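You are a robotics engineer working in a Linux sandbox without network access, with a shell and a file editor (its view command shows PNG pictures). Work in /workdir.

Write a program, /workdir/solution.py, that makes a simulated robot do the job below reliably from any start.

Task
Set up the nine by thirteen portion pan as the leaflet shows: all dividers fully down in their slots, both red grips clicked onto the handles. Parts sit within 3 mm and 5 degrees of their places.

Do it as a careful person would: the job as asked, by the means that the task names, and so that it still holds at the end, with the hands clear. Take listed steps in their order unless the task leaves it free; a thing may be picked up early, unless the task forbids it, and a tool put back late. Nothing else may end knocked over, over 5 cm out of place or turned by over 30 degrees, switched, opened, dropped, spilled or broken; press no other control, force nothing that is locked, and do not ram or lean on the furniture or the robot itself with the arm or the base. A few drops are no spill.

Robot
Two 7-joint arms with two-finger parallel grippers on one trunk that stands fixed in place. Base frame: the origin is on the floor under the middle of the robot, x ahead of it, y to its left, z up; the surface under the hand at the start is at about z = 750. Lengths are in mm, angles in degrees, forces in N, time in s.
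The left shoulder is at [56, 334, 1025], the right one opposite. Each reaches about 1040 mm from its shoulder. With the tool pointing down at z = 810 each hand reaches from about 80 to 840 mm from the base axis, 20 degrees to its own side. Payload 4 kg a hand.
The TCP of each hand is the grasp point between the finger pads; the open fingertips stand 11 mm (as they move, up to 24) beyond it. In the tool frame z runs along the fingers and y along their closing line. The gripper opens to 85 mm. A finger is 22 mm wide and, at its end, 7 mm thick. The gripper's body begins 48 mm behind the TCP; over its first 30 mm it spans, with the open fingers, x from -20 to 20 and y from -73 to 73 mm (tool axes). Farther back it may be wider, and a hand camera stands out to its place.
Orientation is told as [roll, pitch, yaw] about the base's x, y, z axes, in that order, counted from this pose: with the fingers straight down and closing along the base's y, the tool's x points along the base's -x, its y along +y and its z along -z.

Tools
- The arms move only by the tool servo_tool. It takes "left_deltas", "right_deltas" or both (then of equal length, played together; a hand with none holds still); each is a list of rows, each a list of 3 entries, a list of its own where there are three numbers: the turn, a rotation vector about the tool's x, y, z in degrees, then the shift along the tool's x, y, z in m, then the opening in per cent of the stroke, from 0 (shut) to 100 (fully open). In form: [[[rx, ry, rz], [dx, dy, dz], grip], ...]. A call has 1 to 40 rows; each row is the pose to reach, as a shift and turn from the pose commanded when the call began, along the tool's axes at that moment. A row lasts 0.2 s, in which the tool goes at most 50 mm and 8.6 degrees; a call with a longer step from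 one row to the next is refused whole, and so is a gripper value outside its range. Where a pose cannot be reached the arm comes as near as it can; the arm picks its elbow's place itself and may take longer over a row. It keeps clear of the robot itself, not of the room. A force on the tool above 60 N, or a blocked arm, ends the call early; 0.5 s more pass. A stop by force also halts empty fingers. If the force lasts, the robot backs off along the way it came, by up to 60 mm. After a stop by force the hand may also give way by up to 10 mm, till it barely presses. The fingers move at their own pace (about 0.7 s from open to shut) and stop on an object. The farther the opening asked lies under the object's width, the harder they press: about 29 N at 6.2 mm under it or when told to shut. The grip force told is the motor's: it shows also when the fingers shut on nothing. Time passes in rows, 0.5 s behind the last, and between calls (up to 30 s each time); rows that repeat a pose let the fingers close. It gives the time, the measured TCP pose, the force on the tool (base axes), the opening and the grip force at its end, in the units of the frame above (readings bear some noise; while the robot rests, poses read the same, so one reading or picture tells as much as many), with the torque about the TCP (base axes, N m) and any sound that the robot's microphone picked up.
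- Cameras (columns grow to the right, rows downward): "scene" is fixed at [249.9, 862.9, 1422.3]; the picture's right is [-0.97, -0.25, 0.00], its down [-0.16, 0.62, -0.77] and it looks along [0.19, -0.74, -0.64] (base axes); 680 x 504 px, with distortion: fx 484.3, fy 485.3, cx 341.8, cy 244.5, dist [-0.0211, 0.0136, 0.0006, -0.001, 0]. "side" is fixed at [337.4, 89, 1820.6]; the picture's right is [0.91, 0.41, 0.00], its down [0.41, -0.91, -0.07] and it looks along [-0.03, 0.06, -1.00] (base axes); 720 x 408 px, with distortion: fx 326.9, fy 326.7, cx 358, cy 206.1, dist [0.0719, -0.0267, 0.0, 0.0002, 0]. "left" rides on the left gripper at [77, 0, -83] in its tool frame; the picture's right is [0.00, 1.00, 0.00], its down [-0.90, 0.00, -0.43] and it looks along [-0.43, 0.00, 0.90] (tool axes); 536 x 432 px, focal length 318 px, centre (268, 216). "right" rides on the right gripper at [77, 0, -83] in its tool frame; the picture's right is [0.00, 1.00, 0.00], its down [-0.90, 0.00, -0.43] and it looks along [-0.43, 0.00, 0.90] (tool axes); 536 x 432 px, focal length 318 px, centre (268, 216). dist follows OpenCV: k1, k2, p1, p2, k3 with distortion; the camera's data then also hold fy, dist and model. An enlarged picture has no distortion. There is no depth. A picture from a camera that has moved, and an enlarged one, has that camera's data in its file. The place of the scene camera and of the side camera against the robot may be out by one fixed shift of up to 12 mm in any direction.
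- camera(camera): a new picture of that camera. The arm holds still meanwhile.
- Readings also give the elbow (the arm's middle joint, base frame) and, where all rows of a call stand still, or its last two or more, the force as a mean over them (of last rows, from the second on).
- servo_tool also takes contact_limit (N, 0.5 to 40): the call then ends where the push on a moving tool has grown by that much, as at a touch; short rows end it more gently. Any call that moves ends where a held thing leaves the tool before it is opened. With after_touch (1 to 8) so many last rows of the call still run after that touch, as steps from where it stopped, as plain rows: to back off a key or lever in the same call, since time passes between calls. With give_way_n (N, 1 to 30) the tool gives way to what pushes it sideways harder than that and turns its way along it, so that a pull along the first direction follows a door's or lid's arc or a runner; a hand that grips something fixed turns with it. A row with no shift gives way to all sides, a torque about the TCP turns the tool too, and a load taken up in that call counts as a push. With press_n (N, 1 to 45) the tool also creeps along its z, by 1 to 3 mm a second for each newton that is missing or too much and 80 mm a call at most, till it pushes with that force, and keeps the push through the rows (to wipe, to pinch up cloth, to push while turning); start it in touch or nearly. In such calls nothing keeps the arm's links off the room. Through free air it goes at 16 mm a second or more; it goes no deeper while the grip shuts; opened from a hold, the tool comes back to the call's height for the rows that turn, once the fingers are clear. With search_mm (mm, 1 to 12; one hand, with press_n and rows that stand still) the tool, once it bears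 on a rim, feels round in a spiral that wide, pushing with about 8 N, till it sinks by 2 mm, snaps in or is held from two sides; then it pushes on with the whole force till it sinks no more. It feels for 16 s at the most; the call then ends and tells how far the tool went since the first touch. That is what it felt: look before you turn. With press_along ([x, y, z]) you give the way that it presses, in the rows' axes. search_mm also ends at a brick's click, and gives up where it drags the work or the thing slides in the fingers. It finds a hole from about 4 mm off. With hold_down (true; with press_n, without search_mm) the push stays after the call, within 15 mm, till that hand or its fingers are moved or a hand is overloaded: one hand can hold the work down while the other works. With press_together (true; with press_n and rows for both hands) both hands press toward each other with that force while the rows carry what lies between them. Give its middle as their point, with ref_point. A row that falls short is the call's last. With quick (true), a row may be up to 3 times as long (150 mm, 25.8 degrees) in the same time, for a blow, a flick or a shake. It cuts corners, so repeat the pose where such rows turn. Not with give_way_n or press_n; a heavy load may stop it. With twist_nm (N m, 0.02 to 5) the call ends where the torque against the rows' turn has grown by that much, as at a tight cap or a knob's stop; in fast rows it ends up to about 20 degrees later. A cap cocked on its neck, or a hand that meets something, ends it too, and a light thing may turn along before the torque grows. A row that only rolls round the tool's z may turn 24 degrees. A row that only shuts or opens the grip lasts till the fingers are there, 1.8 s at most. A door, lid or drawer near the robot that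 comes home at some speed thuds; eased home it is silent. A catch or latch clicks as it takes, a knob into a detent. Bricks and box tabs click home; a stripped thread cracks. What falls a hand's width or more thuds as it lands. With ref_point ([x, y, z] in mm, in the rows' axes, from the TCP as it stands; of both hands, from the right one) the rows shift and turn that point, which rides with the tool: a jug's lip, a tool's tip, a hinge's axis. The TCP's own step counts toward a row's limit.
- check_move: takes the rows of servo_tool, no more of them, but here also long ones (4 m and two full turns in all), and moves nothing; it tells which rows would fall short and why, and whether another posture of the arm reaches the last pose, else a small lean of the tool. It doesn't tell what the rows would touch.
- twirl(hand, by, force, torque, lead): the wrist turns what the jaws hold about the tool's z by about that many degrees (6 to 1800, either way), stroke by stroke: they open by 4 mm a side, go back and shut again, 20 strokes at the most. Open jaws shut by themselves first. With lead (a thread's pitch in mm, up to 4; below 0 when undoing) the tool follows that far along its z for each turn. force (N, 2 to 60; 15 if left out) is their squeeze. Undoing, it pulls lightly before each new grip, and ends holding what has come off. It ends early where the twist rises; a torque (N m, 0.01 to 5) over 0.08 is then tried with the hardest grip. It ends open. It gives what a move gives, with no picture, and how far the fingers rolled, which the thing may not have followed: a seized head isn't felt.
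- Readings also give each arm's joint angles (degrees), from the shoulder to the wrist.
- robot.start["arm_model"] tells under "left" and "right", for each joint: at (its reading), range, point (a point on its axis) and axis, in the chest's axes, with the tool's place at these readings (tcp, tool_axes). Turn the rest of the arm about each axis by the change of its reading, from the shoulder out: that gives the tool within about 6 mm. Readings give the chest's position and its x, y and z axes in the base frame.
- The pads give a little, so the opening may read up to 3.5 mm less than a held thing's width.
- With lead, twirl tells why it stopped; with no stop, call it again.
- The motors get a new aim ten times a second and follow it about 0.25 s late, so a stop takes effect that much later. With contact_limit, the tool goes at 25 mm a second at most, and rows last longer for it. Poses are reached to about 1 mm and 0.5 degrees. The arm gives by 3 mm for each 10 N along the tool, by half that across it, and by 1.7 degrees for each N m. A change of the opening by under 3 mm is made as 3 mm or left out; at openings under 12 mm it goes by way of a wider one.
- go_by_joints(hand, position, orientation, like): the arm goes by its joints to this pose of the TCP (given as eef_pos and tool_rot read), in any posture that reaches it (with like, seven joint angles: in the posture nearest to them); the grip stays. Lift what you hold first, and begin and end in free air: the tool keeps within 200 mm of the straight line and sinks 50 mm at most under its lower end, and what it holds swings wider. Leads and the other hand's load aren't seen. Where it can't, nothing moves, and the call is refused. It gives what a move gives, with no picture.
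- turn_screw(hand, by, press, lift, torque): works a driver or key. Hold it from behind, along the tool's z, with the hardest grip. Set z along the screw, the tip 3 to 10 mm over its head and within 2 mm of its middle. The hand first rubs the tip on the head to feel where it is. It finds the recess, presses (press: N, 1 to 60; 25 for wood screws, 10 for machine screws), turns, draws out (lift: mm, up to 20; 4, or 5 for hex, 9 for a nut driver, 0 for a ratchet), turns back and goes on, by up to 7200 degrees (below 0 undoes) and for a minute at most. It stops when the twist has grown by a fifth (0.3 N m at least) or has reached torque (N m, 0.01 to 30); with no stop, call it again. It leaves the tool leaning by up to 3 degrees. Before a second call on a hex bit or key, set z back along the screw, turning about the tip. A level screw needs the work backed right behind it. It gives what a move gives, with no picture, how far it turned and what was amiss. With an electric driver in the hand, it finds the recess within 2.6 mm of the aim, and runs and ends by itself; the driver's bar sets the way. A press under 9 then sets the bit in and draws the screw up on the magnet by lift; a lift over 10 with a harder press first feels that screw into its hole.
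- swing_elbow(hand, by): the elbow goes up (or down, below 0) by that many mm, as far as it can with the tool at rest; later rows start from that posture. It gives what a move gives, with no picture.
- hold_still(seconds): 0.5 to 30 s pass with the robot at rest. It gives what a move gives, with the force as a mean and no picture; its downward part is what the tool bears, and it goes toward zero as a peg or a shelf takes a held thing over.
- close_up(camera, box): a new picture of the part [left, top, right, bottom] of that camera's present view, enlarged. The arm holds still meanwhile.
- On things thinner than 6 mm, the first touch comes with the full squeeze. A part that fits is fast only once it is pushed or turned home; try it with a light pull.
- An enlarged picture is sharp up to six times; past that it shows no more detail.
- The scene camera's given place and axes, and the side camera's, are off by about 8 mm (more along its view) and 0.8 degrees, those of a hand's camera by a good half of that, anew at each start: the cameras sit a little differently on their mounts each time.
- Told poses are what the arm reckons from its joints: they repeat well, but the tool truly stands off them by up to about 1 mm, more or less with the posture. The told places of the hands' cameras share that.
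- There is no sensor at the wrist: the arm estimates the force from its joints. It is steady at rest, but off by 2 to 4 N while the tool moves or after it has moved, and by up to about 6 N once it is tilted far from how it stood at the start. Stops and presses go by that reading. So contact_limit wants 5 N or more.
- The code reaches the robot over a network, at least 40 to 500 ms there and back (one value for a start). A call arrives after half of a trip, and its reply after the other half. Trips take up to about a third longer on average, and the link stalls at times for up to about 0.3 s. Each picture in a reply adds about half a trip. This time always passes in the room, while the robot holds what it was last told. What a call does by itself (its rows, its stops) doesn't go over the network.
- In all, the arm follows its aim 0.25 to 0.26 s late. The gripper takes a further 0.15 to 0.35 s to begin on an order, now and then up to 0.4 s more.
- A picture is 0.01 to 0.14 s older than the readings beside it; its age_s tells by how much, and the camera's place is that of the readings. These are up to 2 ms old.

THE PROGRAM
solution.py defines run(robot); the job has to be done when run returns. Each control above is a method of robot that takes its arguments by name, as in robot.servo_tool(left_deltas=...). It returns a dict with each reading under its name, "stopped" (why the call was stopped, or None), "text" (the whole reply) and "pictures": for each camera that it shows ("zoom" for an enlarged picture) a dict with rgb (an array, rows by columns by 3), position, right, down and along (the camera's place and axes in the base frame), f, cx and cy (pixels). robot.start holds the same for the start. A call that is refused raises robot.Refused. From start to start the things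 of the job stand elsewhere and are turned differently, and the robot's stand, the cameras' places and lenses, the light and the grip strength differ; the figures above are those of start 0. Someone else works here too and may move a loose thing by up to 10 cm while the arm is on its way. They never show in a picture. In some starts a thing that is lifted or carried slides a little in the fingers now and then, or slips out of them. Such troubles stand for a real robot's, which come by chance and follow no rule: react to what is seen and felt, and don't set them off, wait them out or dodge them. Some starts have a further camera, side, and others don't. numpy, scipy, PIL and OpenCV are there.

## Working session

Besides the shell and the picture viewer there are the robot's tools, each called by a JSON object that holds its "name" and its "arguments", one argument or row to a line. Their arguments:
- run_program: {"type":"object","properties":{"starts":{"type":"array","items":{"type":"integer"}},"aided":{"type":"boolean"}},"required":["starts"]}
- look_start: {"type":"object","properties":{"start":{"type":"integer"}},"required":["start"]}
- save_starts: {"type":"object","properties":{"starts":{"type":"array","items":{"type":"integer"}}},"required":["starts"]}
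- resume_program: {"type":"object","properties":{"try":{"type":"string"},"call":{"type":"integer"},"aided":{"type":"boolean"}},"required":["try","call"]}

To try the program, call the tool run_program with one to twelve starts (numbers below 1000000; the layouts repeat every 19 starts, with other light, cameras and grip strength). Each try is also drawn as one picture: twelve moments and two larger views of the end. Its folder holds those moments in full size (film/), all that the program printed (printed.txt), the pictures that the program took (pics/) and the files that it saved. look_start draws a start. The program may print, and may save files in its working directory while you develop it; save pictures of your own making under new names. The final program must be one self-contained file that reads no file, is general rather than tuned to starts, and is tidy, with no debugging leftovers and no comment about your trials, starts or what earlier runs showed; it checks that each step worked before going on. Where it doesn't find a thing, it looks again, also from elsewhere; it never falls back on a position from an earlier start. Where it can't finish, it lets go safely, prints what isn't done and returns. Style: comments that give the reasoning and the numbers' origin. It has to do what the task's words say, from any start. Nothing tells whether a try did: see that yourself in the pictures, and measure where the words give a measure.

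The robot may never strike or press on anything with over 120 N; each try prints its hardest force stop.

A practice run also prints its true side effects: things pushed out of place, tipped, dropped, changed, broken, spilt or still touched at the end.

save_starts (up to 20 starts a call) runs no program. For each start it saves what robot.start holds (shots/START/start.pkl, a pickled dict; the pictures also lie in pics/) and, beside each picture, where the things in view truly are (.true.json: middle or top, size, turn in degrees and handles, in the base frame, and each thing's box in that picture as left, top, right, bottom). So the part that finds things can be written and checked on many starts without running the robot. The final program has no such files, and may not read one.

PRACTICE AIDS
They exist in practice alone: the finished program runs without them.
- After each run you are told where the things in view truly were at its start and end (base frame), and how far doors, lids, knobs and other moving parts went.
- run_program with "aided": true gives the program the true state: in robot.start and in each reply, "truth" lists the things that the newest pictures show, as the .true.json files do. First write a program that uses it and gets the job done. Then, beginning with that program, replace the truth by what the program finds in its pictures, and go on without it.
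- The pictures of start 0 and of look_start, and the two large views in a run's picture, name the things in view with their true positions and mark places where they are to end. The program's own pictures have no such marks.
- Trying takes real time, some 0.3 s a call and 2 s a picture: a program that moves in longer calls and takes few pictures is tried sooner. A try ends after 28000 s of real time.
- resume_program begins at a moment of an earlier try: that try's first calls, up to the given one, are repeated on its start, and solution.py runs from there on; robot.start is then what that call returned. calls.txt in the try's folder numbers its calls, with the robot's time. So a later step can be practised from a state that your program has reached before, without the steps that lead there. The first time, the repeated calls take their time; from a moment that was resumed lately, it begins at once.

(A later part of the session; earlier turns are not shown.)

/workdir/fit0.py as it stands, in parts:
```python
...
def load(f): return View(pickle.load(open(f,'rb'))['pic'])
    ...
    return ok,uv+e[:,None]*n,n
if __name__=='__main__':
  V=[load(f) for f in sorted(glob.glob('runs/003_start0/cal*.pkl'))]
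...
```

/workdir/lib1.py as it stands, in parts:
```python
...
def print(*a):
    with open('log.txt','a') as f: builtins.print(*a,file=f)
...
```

View /workdir/v/a.png

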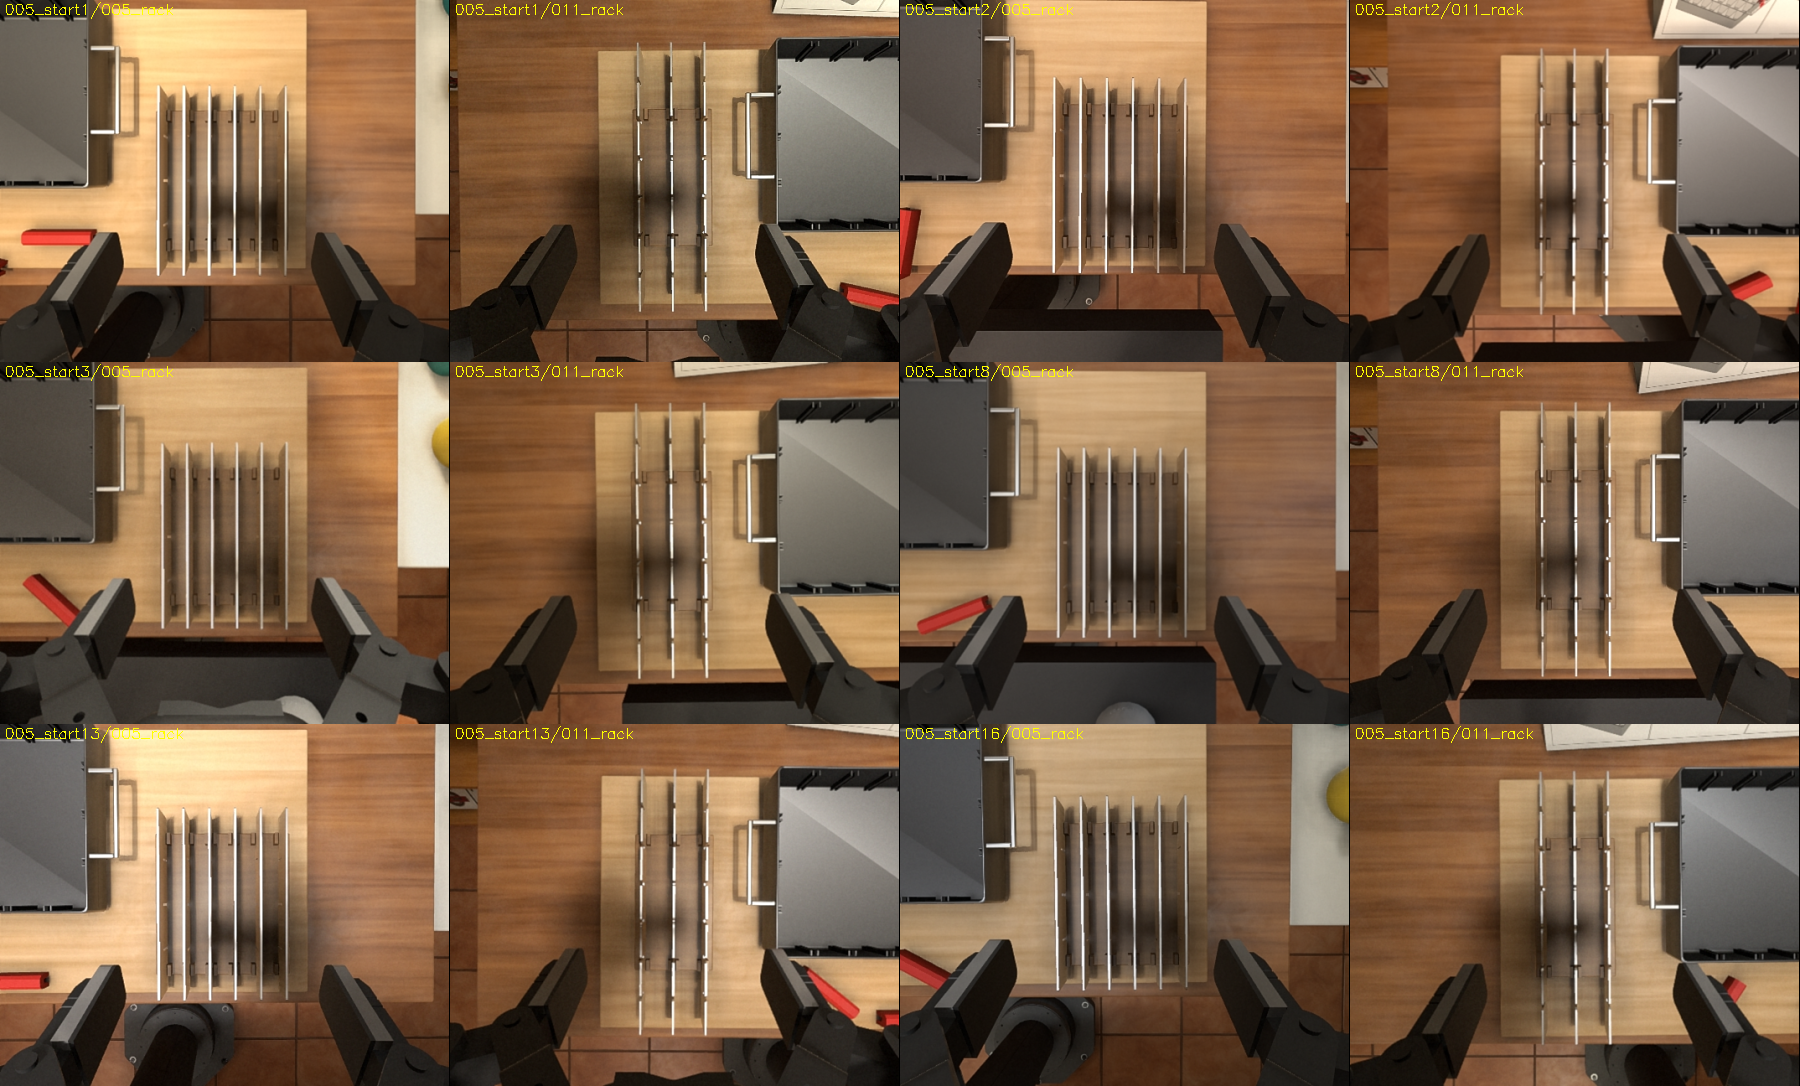

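```bash
cd /workdir && mkdir -p src && python - <<'E'
import pickle,numpy as np
s=pickle.load(open('shots/0/start.pkl','rb'))
print(s.keys())
for j in s['arm_model']['left']['joints'] if 'joints' in s['arm_model']['left'] else [s['arm_model']['left']]: print(j)
print({k:v for k,v in s['arm_model']['left'].items() if k!='joints'})
print({k:v for k,v in s['pictures']['left'].items() if k!='rgb'})
import json
for i in range(19):
    s=pickle.load(open(f'shots/{i}/start.pkl','rb')); p=s['pictures']['left']
    print(i,np.round(s['left_eef_pos']),np.round(s['left_tool_rot']),np.round(s['right_eef_pos']),np.round(s['right_tool_rot']),p['rgb'].shape,round(p['f'],1),round(s['pictures']['right']['f'],1),np.round(s['chest position']),np.round(s['chest axes'][0],3))
E
sed -n 1,12p runs/006_start0/calls.txt | cut -c1-200; ls runs/006_start0/pics | head
```

```text
dict_keys(['stopped', 'text', 'time_s', 'left_eef_pos', 'left_tool_rot', 'left_wrist_force', 'left_torque', 'left_grip_width', 'left_gripper_force', 'left_joint angles', 'left_elbow', 'right_eef_pos', 'right_tool_rot', 'right_wrist_force', 'right_torque', 'right_grip_width', 'right_gripper_force', 'right_joint angles', 'right_elbow', 'chest position', 'chest axes', 'pictures', 'arm_model'])
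{'at': [-43.25, 34.79, -78.72, 83.09, 34.06, 89.23, 146.36], 'range': [[-175.0, 175.0], [-126.0, 126.0], [-175.0, 175.0], [2.0, 145.0], [-175.0, 175.0], [-117.0, 117.0], [-175.0, 175.0]], 'point': [[60.0, 330.0, -128.4], [56.3, 333.9, 0.0], [139.4, 420.8, 172.8], [224.0, 498.6, 349.1], [394.7, 379.0, 350.1], [482.9, 320.3, 348.9], [483.0, 320.1, 181.4]], 'axis': [[0.0, 0.0, -1.0], [-0.6851, 0.7284, 0.0], [0.4157, 0.391, 0.8212], [0.4526, 0.6942, -0.5596], [0.8332, -0.5529, -0.0121], [0.5529, 0.8332, 0.0006], [0.0014, -0.0002, -1.0]], 'slides': [False, False, False, False, False, False, False], 'tcp': [483.2, 320.0, 39.4], 'tool_axes': [[-1.0, -0.0012, -0.0014], [-0.0012, 1.0, -0.0002], [0.0014, -0.0002, -1.0]]}
{'at': [-43.25, 34.79, -78.72, 83.09, 34.06, 89.23, 146.36], 'range': [[-175.0, 175.0], [-126.0, 126.0], [-175.0, 175.0], [2.0, 145.0], [-175.0, 175.0], [-117.0, 117.0], [-175.0, 175.0]], 'point': [[60.0, 330.0, -128.4], [56.3, 333.9, 0.0], [139.4, 420.8, 172.8], [224.0, 498.6, 349.1], [394.7, 379.0, 350.1], [482.9, 320.3, 348.9], [483.0, 320.1, 181.4]], 'axis': [[0.0, 0.0, -1.0], [-0.6851, 0.7284, 0.0], [0.4157, 0.391, 0.8212], [0.4526, 0.6942, -0.5596], [0.8332, -0.5529, -0.0121], [0.5529, 0.8332, 0.0006], [0.0014, -0.0002, -1.0]], 'slides': [False, False, False, False, False, False, False], 'tcp': [483.2, 320.0, 39.4], 'tool_axes': [[-1.0, -0.0012, -0.0014], [-0.0012, 1.0, -0.0002], [0.0014, -0.0002, -1.0]]}
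{'position': array([ 405.8,  319.8, 1146.4]), 'right': array([-0.0026,  1.    ,  0.0014]), 'down': array([0.9021, 0.0017, 0.4315]), 'along': array([ 0.4315,  0.0024, -0.9021]), 'f': 318.1, 'cx': 268.0, 'cy': 216.0, 'age_s': 0.024}
0 [ 483.  320. 1064.] [ 0. -0.  0.] [ 443. -124. 1086.] [0. 0. 0.] (432, 536, 3) 318.1 318.1 [  -0.   -0. 1025.] [1. 0. 0.]
1 [ 442.  127. 1077.] [0. 0. 0.] [ 415. -198. 1074.] [0. 0. 0.] (432, 536, 3) 318.1 318.1 [   0.    0. 1025.] [1. 0. 0.]
2 [ 452.   87. 1068.] [0. 0. 0.] [ 478. -258. 1051.] [0. 0. 0.] (432, 536, 3) 318.1 318.1 [  -0.    0. 1025.] [1. 0. 0.]
3 [ 507.  194. 1035.] [0. 0. 0.] [ 409. -212. 1088.] [0. 0. 0.] (432, 536, 3) 318.1 318.1 [  -0.   -0. 1025.] [1. 0. 0.]
4 [ 446.  113. 1113.] [0. 0. 0.] [ 388. -248. 1110.] [ 0. -0.  0.] (432, 536, 3) 318.1 318.1 [  -0.    0. 1025.] [1. 0. 0.]
5 [ 456.  296. 1052.] [ 0.  0. -0.] [ 455.  -63. 1023.] [ 0.  0. -0.] (432, 536, 3) 318.1 318.1 [   0.   -0. 1025.] [1. 0. 0.]
6 [ 448.  101. 1039.] [0. 0. 0.] [ 470. -273. 1065.] [ 0. -0.  0.] (432, 536, 3) 318.1 318.1 [   0.   -0. 1025.] [1. 0. 0.]
7 [ 512.  182. 1021.] [0. 0. 0.] [ 457. -294. 1022.] [-0. -0.  0.] (432, 536, 3) 318.1 318.1 [   0.   -0. 1025.] [1. 0. 0.]
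8 [ 528.  130. 1025.] [ 0. -0.  0.] [ 392. -242. 1105.] [ 0. -0.  0.] (432, 536, 3) 318.1 318.1 [   0.    0. 1025.] [1. 0. 0.]
9 [ 489.  235. 1025.] [0. 0. 0.] [ 426. -174. 1108.] [0. 0. 0.] (432, 536, 3) 318.1 318.1 [  -0.   -0. 1025.] [1. 0. 0.]
10 [ 497.  382. 1055.] [ 0. -0.  0.] [ 534.  -99. 1018.] [0. 0. 0.] (432, 536, 3) 318.1 318.1 [  -0.   -0. 1025.] [1. 0. 0.]
11 [ 477.  261. 1031.] [0. 0. 0.] [ 432. -158. 1068.] [ 0. -0.  0.] (432, 536, 3) 318.1 318.1 [  -0.   -0. 1025.] [1. 0. 0.]
12 [ 507.  440. 1085.] [ 0.  0. -0.] [ 451.  -90. 1072.] [0. 0. 0.] (432, 536, 3) 318.1 318.1 [   0.   -0. 1025.] [1. 0. 0.]
13 [ 459.  292. 1088.] [ 0. -0.  0.] [ 522. -149. 1028.] [0. 0. 0.] (432, 536, 3) 318.1 318.1 [   0.    0. 1025.] [1. 0. 0.]
14 [ 501.  406. 1057.] [ 0.  0. -0.] [ 373.  -47. 1042.] [0. 0. 0.] (432, 536, 3) 318.1 318.1 [   0.    0. 1025.] [1. 0. 0.]
15 [ 443.  125. 1072.] [ 0. -0.  0.] [ 499. -214. 1011.] [0. 0. 0.] (432, 536, 3) 318.1 318.1 [   0.    0. 1025.] [1. 0. 0.]
16 [ 535.   98. 1010.] [0. 0. 0.] [ 454. -298. 1092.] [ 0. -0.  0.] (432, 536, 3) 318.1 318.1 [  -0.    0. 1025.] [1. 0. 0.]
17 [ 492.  230. 1031.] [0. 0. 0.] [ 434. -150. 1086.] [ 0. -0.  0.] (432, 536, 3) 318.1 318.1 [  -0.    0. 1025.] [1. 0. 0.]
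18 [ 462.  284. 1081.] [-0.  0.  0.] [ 528. -126. 1028.] [0. 0. 0.] (432, 536, 3) 318.1 318.1 [   0.    0. 1025.] [1. 0. 0.]
1 7.2 s go_by_joints
2 14.6 s go_by_joints
3 14.8 s check_move
4 14.9 s check_move
5 18.4 s servo_tool
6 22.5 s servo_tool
7 23.9 s servo_tool
8 24.8 s servo_tool
9 26.8 s servo_tool
10 31.1 s servo_tool
11 32.5 s servo_tool
12 33.3 s servo_tool
000_left.json
000_left.png
000_right.json
000_right.png
000_scene.json
000_scene.png
000_side.json
000_side.png
068_right.json
068_right.png
```

```bash
cd /workdir && cat > src/a_head.py <<'E'
"""Sets up the portion pan: three long dividers, six short ones, two red grips.

Lengths are in mm, angles in degrees, poses are 4 x 4 matrices in the base frame.
"""
import itertools

import cv2
import numpy as np
from scipy import ndimage
from scipy.optimize import least_squares
from scipy.spatial.transform import Rotation

X, Y, UP = np.eye(3)


class Trouble(Exception):
    """A step did not work out."""


class Dropped(Trouble):
    """The fingers have lost what they held."""


# ---------------------------------------------------------------- geometry

def turn(vector):
    """Rotation matrix of a rotation vector in degrees."""
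    return cv2.Rodrigues(np.radians(np.asarray(vector, float)))[0]


def turn_vector(R):
    return Rotation.from_matrix(R).as_rotvec(degrees=True)


def frame(p=(0, 0, 0), R=np.eye(3)):
    T = np.eye(4)
    T[:3, :3], T[:3, 3] = R, p
    return T


def level(p, yaw):
    """Pose of a thing that stands level, turned by yaw."""
    return frame(p, turn(UP * yaw))


def inv(T):
    return frame(-T[:3, :3].T @ T[:3, 3], T[:3, :3].T)


def put(T, points):
    return np.asarray(points, float) @ T[:3, :3].T + T[:3, 3]


def shifted(T, by):
    """T moved along the base's axes."""
    return frame(T[:3, 3] + by, T[:3, :3])


def nudged(T, d):
    """T moved by d[:3] along and turned by d[3:] about its own axes."""
    return T @ frame(d[:3], turn(d[3:6]))


def gap(A, B):
    """Distance and angle between two poses."""
    return norm(A[:3, 3] - B[:3, 3]), norm(turn_vector(A[:3, :3].T @ B[:3, :3]))


def norm(v):
    return np.linalg.norm(v, axis=-1)


def unit(v):
    return v / np.maximum(norm(v), 1e-9)[..., None]


def wrap(angle, period=360):
    return (angle + period / 2) % period - period / 2


def bearing(v):
    return np.degrees(np.arctan2(v[1], v[0]))

E
cat > src/b_motion.py <<'E'

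# ---------------------------------------------------------------- the arms

TOOL_DOWN = np.diag([-1.0, 1.0, -1.0])  # the tool's axes at roll, pitch, yaw = 0
CAMERA_AT = np.array([77.0, 0, -83.0])  # in the tool's frame
CAMERA_LEAN = 25.5                      # from the tool's z towards the fingers
STROKE = 85.0
WRIST_BACK = 310.0                      # from the TCP back to the wrist's middle (arm_model)
SPAN = (275.0, 705.0)                   # shoulder to wrist that the elbow's range allows
TRAVEL_Z = 930.0                        # empty fingers are well over all the parts here


def pointing(yaw, tilt=0):
    """Tool axes: fingers down, then leaned by tilt towards the camera's side."""
    return turn(UP * yaw) @ turn(Y * tilt) @ TOOL_DOWN


def tip_length(width):
    """How far the fingertips stand beyond the TCP (felt on the board at these openings)."""
    return np.interp(width, [0, 16, 30, 46, 56, 66, 85], [24, 24.4, 23.7, 21.6, 19.7, 17.6, 11])


class Link:
    """Makes the calls and keeps the newest readings, which both hands share."""

    def __init__(self, robot):
        self.robot, self.reply = robot, robot.start

    def __call__(self, control, **arguments):
        try:
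            reply = getattr(self.robot, control)(**arguments)
        except self.robot.Refused as refusal:
            raise Trouble(f"{control} was refused: {refusal}")
        if "left_eef_pos" in reply:
            self.reply = reply
        return reply


class Hand:
    def __init__(self, link, name):
        self.link, self.name = link, name
        self.side = 1 if name == "left" else -1
        self.shoulder = np.array([60.0, 330.0 * self.side, 1025.0])
        self.aim = self.pose          # the commanded pose, from which the rows count
        self.opening = STROKE         # the commanded opening
        self.holding = False
        self.lens = np.zeros(7)       # the camera's mounting error, see View

    @property
    def pose(self):
        reply = self.link.reply
        R = Rotation.from_euler("xyz", reply[self.name + "_tool_rot"], degrees=True).as_matrix()
        return frame(reply[self.name + "_eef_pos"], R @ TOOL_DOWN)

    @property
    def width(self):
        return self.link.reply[self.name + "_grip_width"]

    @property
    def force(self):
        return np.array(self.link.reply[self.name + "_wrist_force"])

    def to_wrist(self, T):
        return T[:3, 3] - WRIST_BACK * T[:3, 2] - self.shoulder

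    def roll(self, T):
        """The last joint's angle at T, with the elbow up; its range is +-175."""
        z = T[:3, 2]
        axis = np.cross(z, -UP)
        upright = turn(unit(axis) * np.degrees(np.arctan2(norm(axis), -z[2])))
        yaw = bearing(-upright @ T[:3, 0])
        return wrap(180 + self.side * (bearing(self.to_wrist(T)) - yaw))

    def strain(self, *poses):
        """By how much (mm or degrees) the worst of the poses is out of easy reach; 0 if none is."""
        spans = [norm(self.to_wrist(T)) for T in poses]
        rolls = [abs(self.roll(T)) for T in poses]
        return max(0, SPAN[0] - min(spans), max(spans) - SPAN[1], max(rolls) - 160)

    def row(self, T):
        step = inv(self.aim) @ T
        return [turn_vector(step[:3, :3]).tolist(), (step[:3, 3] / 1000).tolist(),
                float(np.clip(self.opening / STROKE * 100, 0, 100))]

    def line(self, start, goal, step, swing):
        """Poses along the straight way, at most step mm and swing degrees apart."""
        distance, angle = gap(start, goal)
        count = int(max(1, np.ceil(distance / step), np.ceil(angle / swing)))
        by = turn_vector(start[:3, :3].T @ goal[:3, :3])
        return [frame(start[:3, 3] + (goal[:3, 3] - start[:3, 3]) * k / count,
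                      start[:3, :3] @ turn(by * k / count)) for k in range(1, count + 1)]

    def can_reach(self, *poses):
        rows = [self.row(T) for T in poses]
        return "fall short" not in self.link("check_move", **{self.name + "_deltas": rows})["text"]

    def move(self, *goals, opening=None, step=40, swing=8, rest=0, **options):
        """Goes through the goals in straight lines. False if it was stopped or fell short."""
        if opening is not None:
            self.opening = opening
        way = [self.aim]
        for goal in goals or [self.aim]:
            way += self.line(way[-1], goal, step, swing)
        way = way[1:] + way[-1:] * rest
        for first in range(0, len(way), 40):
            part = way[first:first + 40]
            reply = self.link("servo_tool", **{self.name + "_deltas": [self.row(T) for T in part]}, **options)
            distance, angle = gap(part[-1], self.pose)
            # A hand that pushes gives way by 0.3 mm a newton without having fallen short.
            there = not reply["stopped"] and distance < 3 + 0.35 * norm(self.force) and angle < 2.5
            self.aim = part[-1] if there and "press_n" not in options else self.pose
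            self.check_hold(reply)
            if not there and "press_n" not in options:
                return False
        return True

    def check_hold(self, reply):
        if self.holding and (self.width < 0.8 or "left the tool" in (reply["stopped"] or "")):
            self.holding = False
            raise Dropped(f"the part slipped out of the {self.name} hand")

    def go(self, *goals, **options):
        """A move through free air, which has to arrive."""
        if not self.move(*goals, **options) and not self.move(goals[-1], **options):
            raise Trouble(f"the {self.name} hand did not get to {np.round(goals[-1][:3, 3])}")

    def route(self, start, goal):
        """Poses from start to goal that keep the wrist's roll inside its range."""
        way = self.line(start, goal, 60, 20)
        rolls = np.array([self.roll(T) for T in [start] + way])
        if np.abs(np.diff(rolls)).max() < 180:
            return [goal]
        # The short way round crosses the joint's stop: go through the middle of its range.
        middle = (start[:3, 3] + goal[:3, 3]) / 2
        yaw = bearing(middle - self.shoulder) + 180
        return [frame(middle, pointing(yaw + self.side * -share * rolls[end]))
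                for end, share in ((0, 0.4), (-1, 0.4))] + [goal]

    def travel(self, goal, height=TRAVEL_Z, **options):
        """Up to the height at least, across, and down to the goal."""
        start = shifted(self.aim, UP * max(0, height - self.aim[2, 3]))
        end = shifted(goal, UP * max(0, height - goal[2, 3]))
        way = [start] + self.route(start, end) + [goal]
        self.go(*[T for T, before in zip(way, [self.aim] + way) if max(gap(T, before)) > 0.01] or [goal], **options)

    def by_joints(self, goal):
        """To the goal in the plain elbow-up posture for which roll() holds."""
        like = [-bearing(self.to_wrist(goal)) * self.side, 20, 0, 90, 0, 70, self.roll(goal)]
        angles = Rotation.from_matrix(goal[:3, :3] @ TOOL_DOWN).as_euler("xyz", degrees=True)
        reply = self.link("go_by_joints", hand=self.name, position=goal[:3, 3].tolist(),
                          orientation=angles.tolist(), like=[float(q) for q in like])
        self.aim = goal if gap(goal, self.pose)[0] < 3 else self.pose
        self.check_hold(reply)

    @property
    def home(self):
        """Beside the work, before the hand's own shoulder, out of the other arm's way."""
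        return frame([400, 450 * self.side, 1060], pointing(180))

    def park(self):
        self.travel(self.home)

    def eye_pose(self, position, yaw, lean=0):
        """Tool pose with the camera at the position, looking lean degrees from straight down."""
        R = pointing(yaw, CAMERA_LEAN - lean)
        return frame(position - R @ CAMERA_AT, R)

    def picture(self, box=None):
        if box is None:
            reply = self.link("camera", camera=self.name)
            return View(reply["pictures"][self.name], self)
        reply = self.link("close_up", camera=self.name, box=[int(v) for v in box])
        return View(reply["pictures"]["zoom"], self)

E
cat > src/dev.py <<'E'


# ======== development harness ========
import builtins, pickle, time, traceback
_LOG = open('log.txt', 'w')
def print(*a):
    builtins.print(*a, file=_LOG, flush=True)
np.set_printoptions(precision=1, suppress=True, linewidth=200)
class Spy:
    def __init__(s, robot):
        s.r = robot; s.start = robot.start; s.Refused = robot.Refused; s.n = 0; s.truth = robot.start.get('truth'); s.f = open('replies.pkl', 'wb'); s.hook = None
        pickle.dump(robot.start, s.f)
    def __getattr__(s, name):
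        def call(**kw):
            if s.hook: s.hook(s, name, kw)
            try: o = getattr(s.r, name)(**kw)
            except s.Refused as e:
                print('   REFUSED', name, e); pickle.dump(('refused', name, str(e)), s.f); raise
            s.n += 1
            keep = dict(o)
            if name not in ('camera', 'close_up'): keep['pictures'] = {}
            pickle.dump((s.n, name, kw, keep), s.f); s.f.flush()
            if o.get('truth') is not None and name in ('camera', 'close_up'): s.truth = o['truth']
            h = kw.get('hand') or kw.get('camera') or ('left' if 'left_deltas' in kw else 'right')
            extra = [l[:160] for l in o['text'].split('\n') if not l.startswith(('left', 'right', 'chest', 'time_s'))]
            if name in ('servo_tool', 'go_by_joints'):
                opt = {k: v for k, v in kw.items() if k in ('contact_limit', 'press_n', 'give_way_n')}
                print(f"   #{s.n} {o['time_s']:.0f}s {h[0]} {name[:2]}", np.array(o[h + '_eef_pos']), np.round(o[h + '_tool_rot']).astype(int), 'F', np.round(o[h + '_wrist_force']).astype(int), 'w', o[h + '_grip_width'], 'q', np.round(o[h + '_joint angles']).astype(int), opt or '', extra or '')
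            elif name == 'check_move': print(f"   #{s.n} check {h[0]}", extra)
            else: print(f"   #{s.n} {name} {h}", kw.get('box', ''), [l for l in extra if 'heard' in l] or '')
            return o
        return call
_run = run
SPY = None
def run(robot):
    global SPY
    SPY = Spy(robot); t = time.process_time()
    if 'dev_setup' in globals(): dev_setup(SPY)
    try: _run(SPY)
    except Exception: print(traceback.format_exc()); builtins.print(traceback.format_exc()[-600:])
    print('cpu', round(time.process_time() - t))
E
cat > src/c0_view.py <<'E'
class View:
    def __init__(s,pic,hand): s.pic=pic
E
cat > src/x1.py <<'E'
def tfind(name): return [t for t in SPY.truth if t['name']==name]
def run(robot):
    link=Link(robot); L,R=Hand(link,'left'),Hand(link,'right')
    pan=np.array(tfind('portion pan')[0]['centre'])
    longs=sorted([np.array(t['centre']) for t in tfind('long divider')],key=lambda c:c[1])
    shorts=sorted([np.array(t['centre']) for t in tfind('short divider')],key=lambda c:-c[1])
    d=np.mean(longs,0)-np.mean(shorts,0); a=bearing(d)-bearing([58.5,618]); ex,ey=turn(UP*a).T[:2]
    for h in (L,R): h.by_joints(h.home)
    for h in (R,L):
        sd=h.side
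        if h is L: h.travel(h.eye_pose([540,80,1300],180)); print('PIC over'); h.picture()
        for p,yaw,lean in (([0,50*sd,1130],180,0),([50,60*sd,1060],180,15),([-30,20*sd,1130],135*sd,0),([-30,0,1110],90*sd,0)):
            h.travel(h.eye_pose(np.r_[pan[:2],0]+p,yaw,lean),rest=1); print('PIC cal'); h.picture()
        h.park()
    def divider(h,o,c,slot,yaw0,yaw1,off,toward,along):
        for tilt in (0,5,10,15,20,25):
            Ra,Rb=pointing(yaw0,tilt),pointing(yaw1,tilt)
            A=frame(np.r_[c[:2],816]-turn(UP*yaw0)[:,0]*off-UP*22-Ra[:,2]*24,Ra); B=frame(np.r_[slot[:2],812]-turn(UP*yaw1)[:,0]*off-UP*22-Rb[:,2]*24,Rb)
            if not h.strain(shifted(A,UP*110),shifted(B,UP*110)): break
        def spy(dist,height):
            th=np.degrees(np.arctan2(dist,height))
            return o.eye_pose(np.r_[slot[:2],835+height]+toward*dist+along,bearing(-toward),th+8)
        o.travel(spy(240,220),rest=1)
        h.travel(shifted(A,UP*110),opening=85,rest=1); print('PIC hover'); h.picture()
        h.go(shifted(A,UP*40),opening=16,rest=2); h.move(A,step=15,contact_limit=10); h.move(opening=0); h.holding=True
        h.go(shifted(A,UP*60),step=15); h.go(shifted(B,UP*64),step=30); h.go(shifted(B,UP*54),step=5,rest=1)
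        print('PIC spy'); o.picture(); print('PIC zoom'); o.picture([100,40,436,311])
        o.travel(spy(270,140),rest=1); print('PIC low'); o.picture(); o.travel(spy(240,220),rest=1)
        h.move(shifted(B,UP*6),step=4,contact_limit=10); h.move(shifted(B,-UP*5),step=1,contact_limit=10)
        h.holding=False; h.move(opening=16); h.go(shifted(h.aim,UP*100)); print('PIC after'); o.picture()
    for k in range(3):
        try: divider(L,R,longs[k],pan+ex*57.25*(1-k),180+a,90+a,0,-ex,-ey*120)
        except Dropped as e: print(e)
    L.park()
    for k in (0,2,4):
        slot=pan+ey*330/7*(2.5-k)
        h,o=(R,L) if not R.strain(frame(slot+UP*140+ex*28,pointing(180,20))) else (L,R)
        o.park(); h.park()
        try: divider(h,o,shorts[k],slot,180+a,180+a,28.6,ey*o.side,-ex*40)
        except Dropped as e: print(e)
E
cat src/{a_head,b_motion,c0_view,x1,dev}.py > solution.py && python -m py_compile solution.py && echo ok
```

```text
ok
```

{"name": "run_program", "arguments": {
  "starts": [0,13,12],
  "aided": true
}}

```text
start 0: the program ran to its end; ended at 149 s after 86 calls; force stops 0; side effects: none; picture: runs/007_start0/film.png
truly, at the start (base frame, mm): portion pan middle [448.0, 162.0, 789.0], turned -89.0 degrees; long divider middle [392.0, 495.0, 793.0], turned 1.0 degrees; long divider middle [393.0, 455.0, 793.0], turned 1.0 degrees; long divider middle [393.0, 415.0, 793.0], turned 1.0 degrees; short divider middle [345.0, -89.0, 793.0], turned 1.0 degrees; short divider middle [345.0, -119.0, 793.0], turned 1.0 degrees; short divider middle [346.0, -149.0, 793.0], turned 1.0 degrees; short divider middle [346.0, -179.0, 793.0], turned 1.0 degrees; short divider middle [347.0, -209.0, 793.0], turned 1.0 degrees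; short divider middle [347.0, -239.0, 793.0], turned 1.0 degrees; silicone grip middle [260.0, 293.0, 771.0], turned -131.0 degrees; silicone grip middle [250.0, 74.0, 771.0], turned -130.0 degrees; short divider holder middle [346.0, -164.0, 773.0], turned -89.0 degrees; long divider holder middle [393.0, 455.0, 773.0], turned -89.0 degrees; pan leaflet middle [741.0, 198.0, 883.0], turned -99.0 degrees; beech pastry board middle [398.0, 140.0, 756.0], turned -89.0 degrees
truly, at the end (base frame, mm): portion pan middle [448.0, 162.0, 789.0], turned -89.0 degrees; long divider middle [391.0, 162.0, 789.0], turned -89.0 degrees; long divider middle [448.0, 162.0, 789.0], turned -89.0 degrees; long divider middle [480.0, 160.0, 789.0], turned -98.0 degrees; short divider middle [345.0, -89.0, 793.0], turned 1.0 degrees; short divider middle [345.0, -119.0, 793.0], turned 1.0 degrees; short divider middle [346.0, -149.0, 793.0], turned 1.0 degrees; short divider middle [346.0, -179.0, 793.0], turned 1.0 degrees; short divider middle [347.0, -209.0, 793.0], turned 1.0 degrees; short divider middle [347.0, -239.0, 793.0], turned 1.0 degrees; silicone grip middle [260.0, 293.0, 771.0], turned -131.0 degrees; silicone grip middle [250.0, 74.0, 771.0], turned -130.0 degrees; beech pastry board middle [398.0, 140.0, 756.0], turned -89.0 degrees; long divider holder middle [393.0, 455.0, 773.0], turned -89.0 degrees; short divider holder middle [346.0, -164.0, 773.0], turned -89.0 degrees; pan leaflet middle [741.0, 198.0, 883.0], turned -99.0 degrees
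divider
    h.travel(shifted(A,UP*110),opening=85,rest=1); print('PIC hover'); h.picture()
    ~~~~~~~~^^^^^^^^^^^^^^^^^^^^^^^^^^^^^^^^^^^^^
  File "solution.py", line 227, in travel
    self.go(*[T for T, before in zip(way, [self.aim] + way) if max(gap(T, before)) > 0.01] or [goal], **options)
    ~~~~~~~^^^^^^^^^^^^^^^^^^^^^^^^^^^^^^^^^^^^^^^^^^^^^^^^^^^^^^^^^^^^^^^^^^^^^^^^^^^^^^^^^^^^^^^^^^^^^^^^^^^^^
  File "solution.py", line 208, in go
    raise Trouble(f"the {self.name} hand did not get to {np.round(goals[-1][:3, 3])}")
<run_path>.Trouble: the left hand did not get to [374. -88. 928.]

start 13: the program ran to its end; ended at 149 s after 87 calls; force stops 0; side effects: none; picture: runs/007_start13/film.png
truly, at the start (base frame, mm): portion pan middle [645.0, 143.0, 789.0], turned -90.0 degrees; long divider middle [595.0, 476.0, 793.0], turned 0.0 degrees; long divider middle [595.0, 436.0, 793.0], turned 0.0 degrees; long divider middle [595.0, 396.0, 793.0], turned 0.0 degrees; short divider middle [537.0, -107.0, 793.0], turned 0.0 degrees; short divider middle [537.0, -137.0, 793.0], turned 0.0 degrees; short divider middle [537.0, -167.0, 793.0], turned 0.0 degrees; short divider middle [537.0, -197.0, 793.0], turned 0.0 degrees; short divider middle [537.0, -227.0, 793.0], turned 0.0 degrees; short divider middle [537.0, -257.0, 793.0], turned 0.0 degrees; silicone grip middle [472.0, 221.0, 771.0], turned 141.0 degrees; silicone grip middle [435.0, 101.0, 771.0], turned 1.0 degrees; short divider holder middle [537.0, -182.0, 773.0], turned -90.0 degrees; long divider holder middle [595.0, 436.0, 773.0], turned -90.0 degrees; beech pastry board middle [595.0, 121.0, 756.0], turned -90.0 degrees
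truly, at the end (base frame, mm): portion pan middle [645.0, 143.0, 789.0], turned -90.0 degrees; long divider middle [588.0, 144.0, 789.0], turned -90.0 degrees; long divider middle [645.0, 143.0, 789.0], turned -90.0 degrees; long divider middle [702.0, 144.0, 789.0], turned -90.0 degrees; short divider middle [537.0, -107.0, 793.0], turned 0.0 degrees; short divider middle [537.0, -137.0, 793.0], turned 0.0 degrees; short divider middle [537.0, -167.0, 793.0], turned 0.0 degrees; short divider middle [537.0, -197.0, 793.0], turned 0.0 degrees; short divider middle [537.0, -227.0, 793.0], turned 0.0 degrees; short divider middle [537.0, -257.0, 793.0], turned 0.0 degrees; silicone grip middle [472.0, 221.0, 771.0], turned 141.0 degrees; silicone grip middle [435.0, 101.0, 771.0], turned 1.0 degrees; beech pastry board middle [595.0, 121.0, 756.0], turned -90.0 degrees; short divider holder middle [537.0, -182.0, 773.0], turned -90.0 degrees; pan leaflet middle [928.0, 57.0, 883.0], turned -96.0 degrees
ider
    h.travel(shifted(A,UP*110),opening=85,rest=1); print('PIC hover'); h.picture()
    ~~~~~~~~^^^^^^^^^^^^^^^^^^^^^^^^^^^^^^^^^^^^^
  File "solution.py", line 227, in travel
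    self.go(*[T for T, before in zip(way, [self.aim] + way) if max(gap(T, before)) > 0.01] or [goal], **options)
    ~~~~~~~^^^^^^^^^^^^^^^^^^^^^^^^^^^^^^^^^^^^^^^^^^^^^^^^^^^^^^^^^^^^^^^^^^^^^^^^^^^^^^^^^^^^^^^^^^^^^^^^^^^^^
  File "solution.py", line 208, in go
    raise Trouble(f"the {self.name} hand did not get to {np.round(goals[-1][:3, 3])}")
<run_path>.Trouble: the left hand did not get to [ 566. -107.  928.]

start 12: the program ran to its end; ended at 149 s after 86 calls; force stops 0; side effects: none; picture: runs/007_start12/film.png
truly, at the start (base frame, mm): portion pan middle [499.0, 212.0, 789.0], turned -90.0 degrees; long divider middle [451.0, 545.0, 793.0], turned 0.0 degrees; long divider middle [451.0, 505.0, 793.0], turned 0.0 degrees; long divider middle [451.0, 465.0, 793.0], turned 0.0 degrees; short divider middle [389.0, -38.0, 793.0], turned 0.0 degrees; short divider middle [389.0, -68.0, 793.0], turned 0.0 degrees; short divider middle [389.0, -98.0, 793.0], turned 0.0 degrees; short divider middle [388.0, -128.0, 793.0], turned 0.0 degrees; short divider middle [388.0, -158.0, 793.0], turned 0.0 degrees; short divider middle [388.0, -188.0, 793.0], turned 0.0 degrees; silicone grip middle [311.0, 333.0, 771.0], turned -59.0 degrees; silicone grip middle [313.0, 106.0, 771.0], turned 0.0 degrees; short divider holder middle [389.0, -113.0, 773.0], turned -90.0 degrees; long divider holder middle [451.0, 505.0, 773.0], turned -90.0 degrees; beech pastry board middle [449.0, 190.0, 756.0], turned -90.0 degrees
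truly, at the end (base frame, mm): portion pan middle [499.0, 212.0, 789.0], turned -90.0 degrees; long divider middle [441.0, 211.0, 789.0], turned -90.0 degrees; long divider middle [498.0, 212.0, 789.0], turned -90.0 degrees; long divider middle [556.0, 212.0, 789.0], turned -90.0 degrees; short divider middle [389.0, -38.0, 793.0], turned 0.0 degrees; short divider middle [389.0, -68.0, 793.0], turned 0.0 degrees; short divider middle [389.0, -98.0, 793.0], turned 0.0 degrees; short divider middle [388.0, -128.0, 793.0], turned 0.0 degrees; short divider middle [388.0, -158.0, 793.0], turned 0.0 degrees; short divider middle [388.0, -188.0, 793.0], turned 0.0 degrees; silicone grip middle [311.0, 333.0, 771.0], turned -59.0 degrees; silicone grip middle [313.0, 106.0, 771.0], turned 0.0 degrees; beech pastry board middle [449.0, 190.0, 756.0], turned -90.0 degrees; short divider holder middle [389.0, -113.0, 773.0], turned -90.0 degrees; pan leaflet middle [769.0, 152.0, 883.0], turned -89.0 degrees; long divider holder middle [451.0, 504.0, 773.0], turned -90.0 degrees
divider
    h.travel(shifted(A,UP*110),opening=85,rest=1); print('PIC hover'); h.picture()
    ~~~~~~~~^^^^^^^^^^^^^^^^^^^^^^^^^^^^^^^^^^^^^
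  File "solution.py", line 227, in travel
    self.go(*[T for T, before in zip(way, [self.aim] + way) if max(gap(T, before)) > 0.01] or [goal], **options)
    ~~~~~~~^^^^^^^^^^^^^^^^^^^^^^^^^^^^^^^^^^^^^^^^^^^^^^^^^^^^^^^^^^^^^^^^^^^^^^^^^^^^^^^^^^^^^^^^^^^^^^^^^^^^^
  File "solution.py", line 208, in go
    raise Trouble(f"the {self.name} hand did not get to {np.round(goals[-1][:3, 3])}")
<run_path>.Trouble: the left hand did not get to [418. -38. 928.]
```

```bash
cd /workdir && cut -c1-250 runs/007_start0/log.txt | sed -n '1,8p;24,52p;84,112p'; cat > rp.py <<'E'
import pickle,numpy as np,cv2,sys
def replies(d):
    f=open(f'runs/{d}/replies.pkl','rb'); start=pickle.load(f); out=[]
    while True:
        try: out.append(pickle.load(f))
        except EOFError: return start,out
def pics(d):
    s,R=replies(d); return {r[0]:(r[2]['camera'],r[3]['pictures'].get('zoom') or r[3]['pictures'][r[2]['camera']],r[3]) for r in R if r[1] in('camera','close_up')}
def mont(ims,cols,out,W=536,names=None):
    o=[]
    for i,im in enumerate(ims):
        h=int(W*0.806); sc=min(W/im.shape[1],h/im.shape[0])
        im=cv2.resize(im,None,fx=sc,fy=sc,interpolation=cv2.INTER_AREA if sc<1 else cv2.INTER_CUBIC)
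        c=np.zeros((h,W,3),np.uint8); c[:im.shape[0],:im.shape[1]]=im[:h,:W]
        if names: cv2.putText(c,str(names[i]),(4,14),0,0.5,(0,255,255),1)
        o.append(c)
    while len(o)%cols: o.append(o[0]*0)
    cv2.imwrite(out,np.vstack([np.hstack(o[i:i+cols]) for i in range(0,len(o),cols)]))
if __name__=='__main__':
    ims=[];names=[]
    for a in sys.argv[3:]:
        d,ns=a.split(':'); P=pics(d)
        for n in (ns.split(',') if ns else P): ims.append(P[int(n)][1]['rgb'][...,::-1]); names.append(f'{d} {n}')
    mont(ims,int(sys.argv[1]),'v/a.png',int(sys.argv[2]),names)
E
```

```text
   #1 7s l go [ 400.2  449.8 1059.5] [   0    0 -180] F [ 0 -2 -1] w 85.2 q [-28   8  -9  96   1  77  18]  
   #2 14s r go [ 399.5 -449.9 1059.9] [  0   0 180] F [-1  0 -3] w 85.2 q [-24   8  -5  96   1  77  19]  
   #3 18s r se [ 414.3  112.  1021.8] [   0   26 -180] F [-1 -1 -1] w 85.2 q [ 45  31 -31  79  43  70 -85]  
PIC cal
   #4 camera right  
   #5 20s r se [436.9 101.7 963.9] [  0  10 180] F [-1 -3 -1] w 85.2 q [ 35  39 -34  73  32  71 -72]  
PIC cal
   #6 camera right  
   #17 camera left  
   #18 38s l se [ 394.2  206.  1022.3] [  0  25 135] F [ 0 -1  0] w 85.2 q [-10  -5 -15 122 -24  46  54]  
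PIC cal
   #19 camera left  
   #20 41s l se [ 418.6  195.3 1001.7] [ 0 26 90] F [-2 -1  0] w 85.2 q [-11  13 -13 107 -26  62 101]  
PIC cal
   #21 camera left  
   #22 44s l se [ 400.3  450.8 1060.2] [   0    0 -180] F [-1 -2  0] w 85.2 q [-16   7   5  96   0  76  20]  
   #23 50s r se [ 375.2   40.9 1021.5] [  0 -30   1] F [ 0 -3  1] w 85.2 q [ 19  41 -82  98  70  89  70]  
   #24 52s l se [393.5 414.6 928.2] [   0    0 -179] F [0 0 0] w 85.2 q [-12  13   3 115  -1  51  15]  
PIC hover
   #25 camera left  
   #26 54s l se [392.7 414.5 858.9] [   0    0 -179] F [-1 -1  1] w 16.3 q [-12  21   3 122  -1  37  15]  
   #27 56s l se [393.2 414.8 817.7] [   0    0 -179] F [-1 -1  2] w 16.3 q [-13  27   2 124  -2  29  15] {'contact_limit': 10} 
   #28 58s l se [393.2 414.7 817.7] [   0    0 -179] F [-1 -2  2] w 2.0 q [-13  27   2 124  -2  29  15]  
   #29 59s l se [393.1 414.6 877.9] [   0    0 -179] F [-1  0 -2] w 2.0 q [-12  19   3 120  -1  41  15]  
   #30 62s l se [504.7 162.6 877.2] [ 0  0 91] F [ 0  0 -1] w 2.0 q [  7  35 -22  95  16  54  55]  
   #31 64s l se [505.  163.  868.1] [ 0  0 91] F [ 0 -1  1] w 2.0 q [  7  35 -21  95  16  52  54]  
PIC spy
   #32 camera right  
PIC zoom
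   #33 close_up right [100, 40, 436, 311] 
   #34 65s r se [350.7  39.7 971.1] [  0 -45   1] F [ 1 -1  2] w 85.2 q [ 37  37 -62 113  79  83  47]  
PIC low
   #35 camera right  
   #36 67s r se [ 375.7   40.1 1021.9] [  0 -30   1] F [1 0 1] w 85.2 q [ 18  38 -79  98  68  85  71]  
   #37 69s l se [505.7 164.  844. ] [ 0  0 91] F [ 0 -1  1] w 2.0 q [  7  37 -21  97  17  48  54] {'contact_limit': 10} ["stopped in row 9 (left hand): the force on the tool changed by as much as was asked; the commanded pose now lies on the row's li
   #38 72s l se [505.9 163.9 837.7] [ 0  0 91] F [-1  1  0] w 2.0 q [  7  38 -21  97  17  48  54] {'contact_limit': 10} ["stopped in row 13 (left hand): the force on the tool changed by as much as was asked; the commanded pose now lies on the row's l
   #39 74s l se [505.9 162.6 837.5] [ 0  0 91] F [-1 -1 -1] w 16.0 q [  7  38 -21  97  17  48  54]  
   #64 110s l se [392.9 495.5 856.9] [   0    0 -179] F [ 0 -2  0] w 15.6 q [-26  24   1 116  -2  40  28]  
   #65 112s l se [393.2 495.5 816.9] [   0    0 -179] F [-1 -1  0] w 15.6 q [-26  29   1 119  -2  32  28] {'contact_limit': 10} 
   #66 113s l se [393.2 495.2 817.1] [   0    0 -179] F [-1 -2  0] w 2.0 q [-26  29   1 119  -2  32  28]  
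   #67 114s l se [393.  495.7 876.9] [   0    0 -179] F [-1 -2 -2] w 2.0 q [-26  22   2 115  -1  43  27]  
   #68 118s l se [390.3 160.9 877.6] [ 0  0 91] F [ 0 -1  0] w 2.0 q [  7  24 -26 114  15  44  48]  
   #69 119s l se [390.5 161.2 867.6] [ 0  0 91] F [ 0 -1  1] w 2.0 q [  8  25 -25 115  16  43  47]  
PIC spy
   #70 camera right  
PIC zoom
   #71 close_up right [100, 40, 436, 311] 
   #72 121s r se [235.6  36.9 971.6] [  0 -45   1] F [ 0 -3 -1] w 85.2 q [ 54  36 -63 115  70  90  34]  
PIC low
   #73 camera right  
   #74 122s r se [ 261.7   37.  1021.8] [  0 -30   2] F [ 0 -2  0] w 85.2 q [ 31  31 -77 104  59  86  59]  
   #75 125s l se [390.4 161.1 819.4] [ 0  0 91] F [-1 -2  0] w 2.0 q [ 11  31 -22 118  20  34  43] {'contact_limit': 10} 
   #76 128s l se [391.  161.1 813.3] [ 0  0 91] F [-1 -1  1] w 2.0 q [ 11  32 -21 119  20  33  42] {'contact_limit': 10} ["stopped in row 11 (left hand): the force on the tool changed by as much as was asked; the commanded pose now lies on the row's 
   #77 130s l se [391.  161.2 813.3] [ 0  0 91] F [-1  0  1] w 16.0 q [ 11  32 -21 119  20  33  42]  
   #78 131s l se [390.6 160.6 912.9] [ 0  0 91] F [0 0 0] w 16.0 q [  5  20 -28 112  12  50  50]  
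PIC after
   #79 camera right  
   #80 134s l se [ 399.9  450.6 1059.3] [   0    0 -180] F [-2 -1 -1] w 16.0 q [-22   8  -2  96   0  76  19]  
   #81 140s r se [ 404.7 -449.9 1059.8] [   0    0 -179] F [-2 -2 -1] w 85.2 q [-64  15 -56  94  12  78   7]  
   #82 141s r se [ 400.4 -450.4 1059.9] [   0    0 -180] F [-1 -2 -1] w 85.2 q [-64  14 -56  94  12  78   6]  
   #83 142s l se [ 399.8  450.  1059.9] [   0    0 -180] F [-2 -1 -1] w 16.0 q [-21   8  -2  96   0  76  19]  
   #84 146s r se [ 408.2  147.8 1021.6] [  0 -30  91] F [ 0  0 -1] w 85.2 q [  20   31  -37   84   -2   48 -136]  
   #85 148s l se [390.6 161.  982.6] [   5    0 -178] F [-2 50  3] w 84.3 q [  7  12 -20 106   0  60 -29]  
   #86 149s l se [391.7 161.7 983.2] [   5    0 -177] F [-3 50  2] w 84.3 q [  6  12 -20 106   0  60 -29]  
Traceback (most recent call last):
  File "solution.py", line 338, in run
```

```bash
cd /workdir && python rp.py 4 480 007_start0:32,33,35,41,70,71,73,79 007_start13:51,52,54,60
```

```text
Traceback (most recent call last):
  File "/workdir/rp.py", line 23, in <module>
    for n in (ns.split(',') if ns else P): ims.append(P[int(n)][1]['rgb'][...,::-1]); names.append(f'{d} {n}')
                                                      ~^^^^^^^^
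KeyError: 51
```

View /workdir/v/a.png

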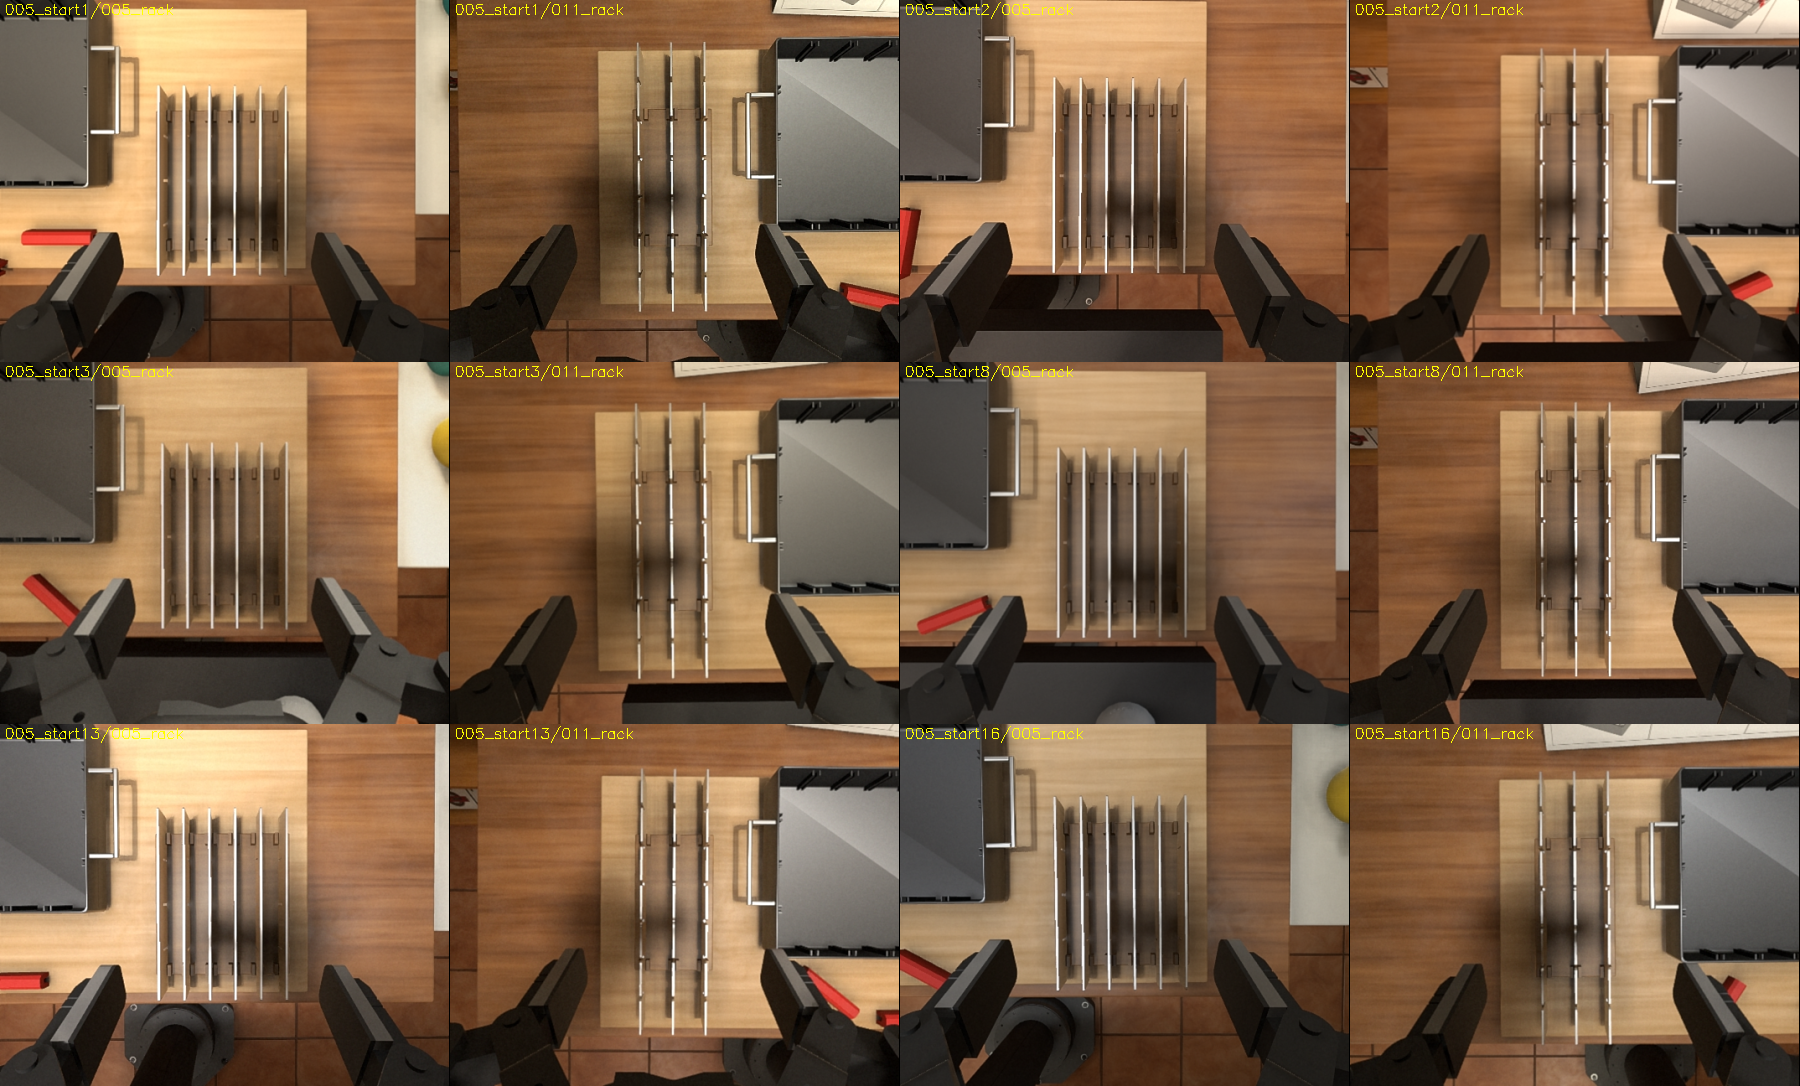

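```bash
cd /workdir && rm v/a.png; grep -A1 PIC runs/007_start13/log.txt | grep '#' | awk '{printf "%s ",$1}'; python rp.py 4 480 007_start0:32,33,35,41,70,71,73,79 007_start13:52,53,55,61
```

```text
#4 #6 #8 #10 #13 #15 #17 #19 #21 #25 #32 #33 #35 #42 #45 #52 #53 #55 #61 #65 #72 #73 #75 #81 
```

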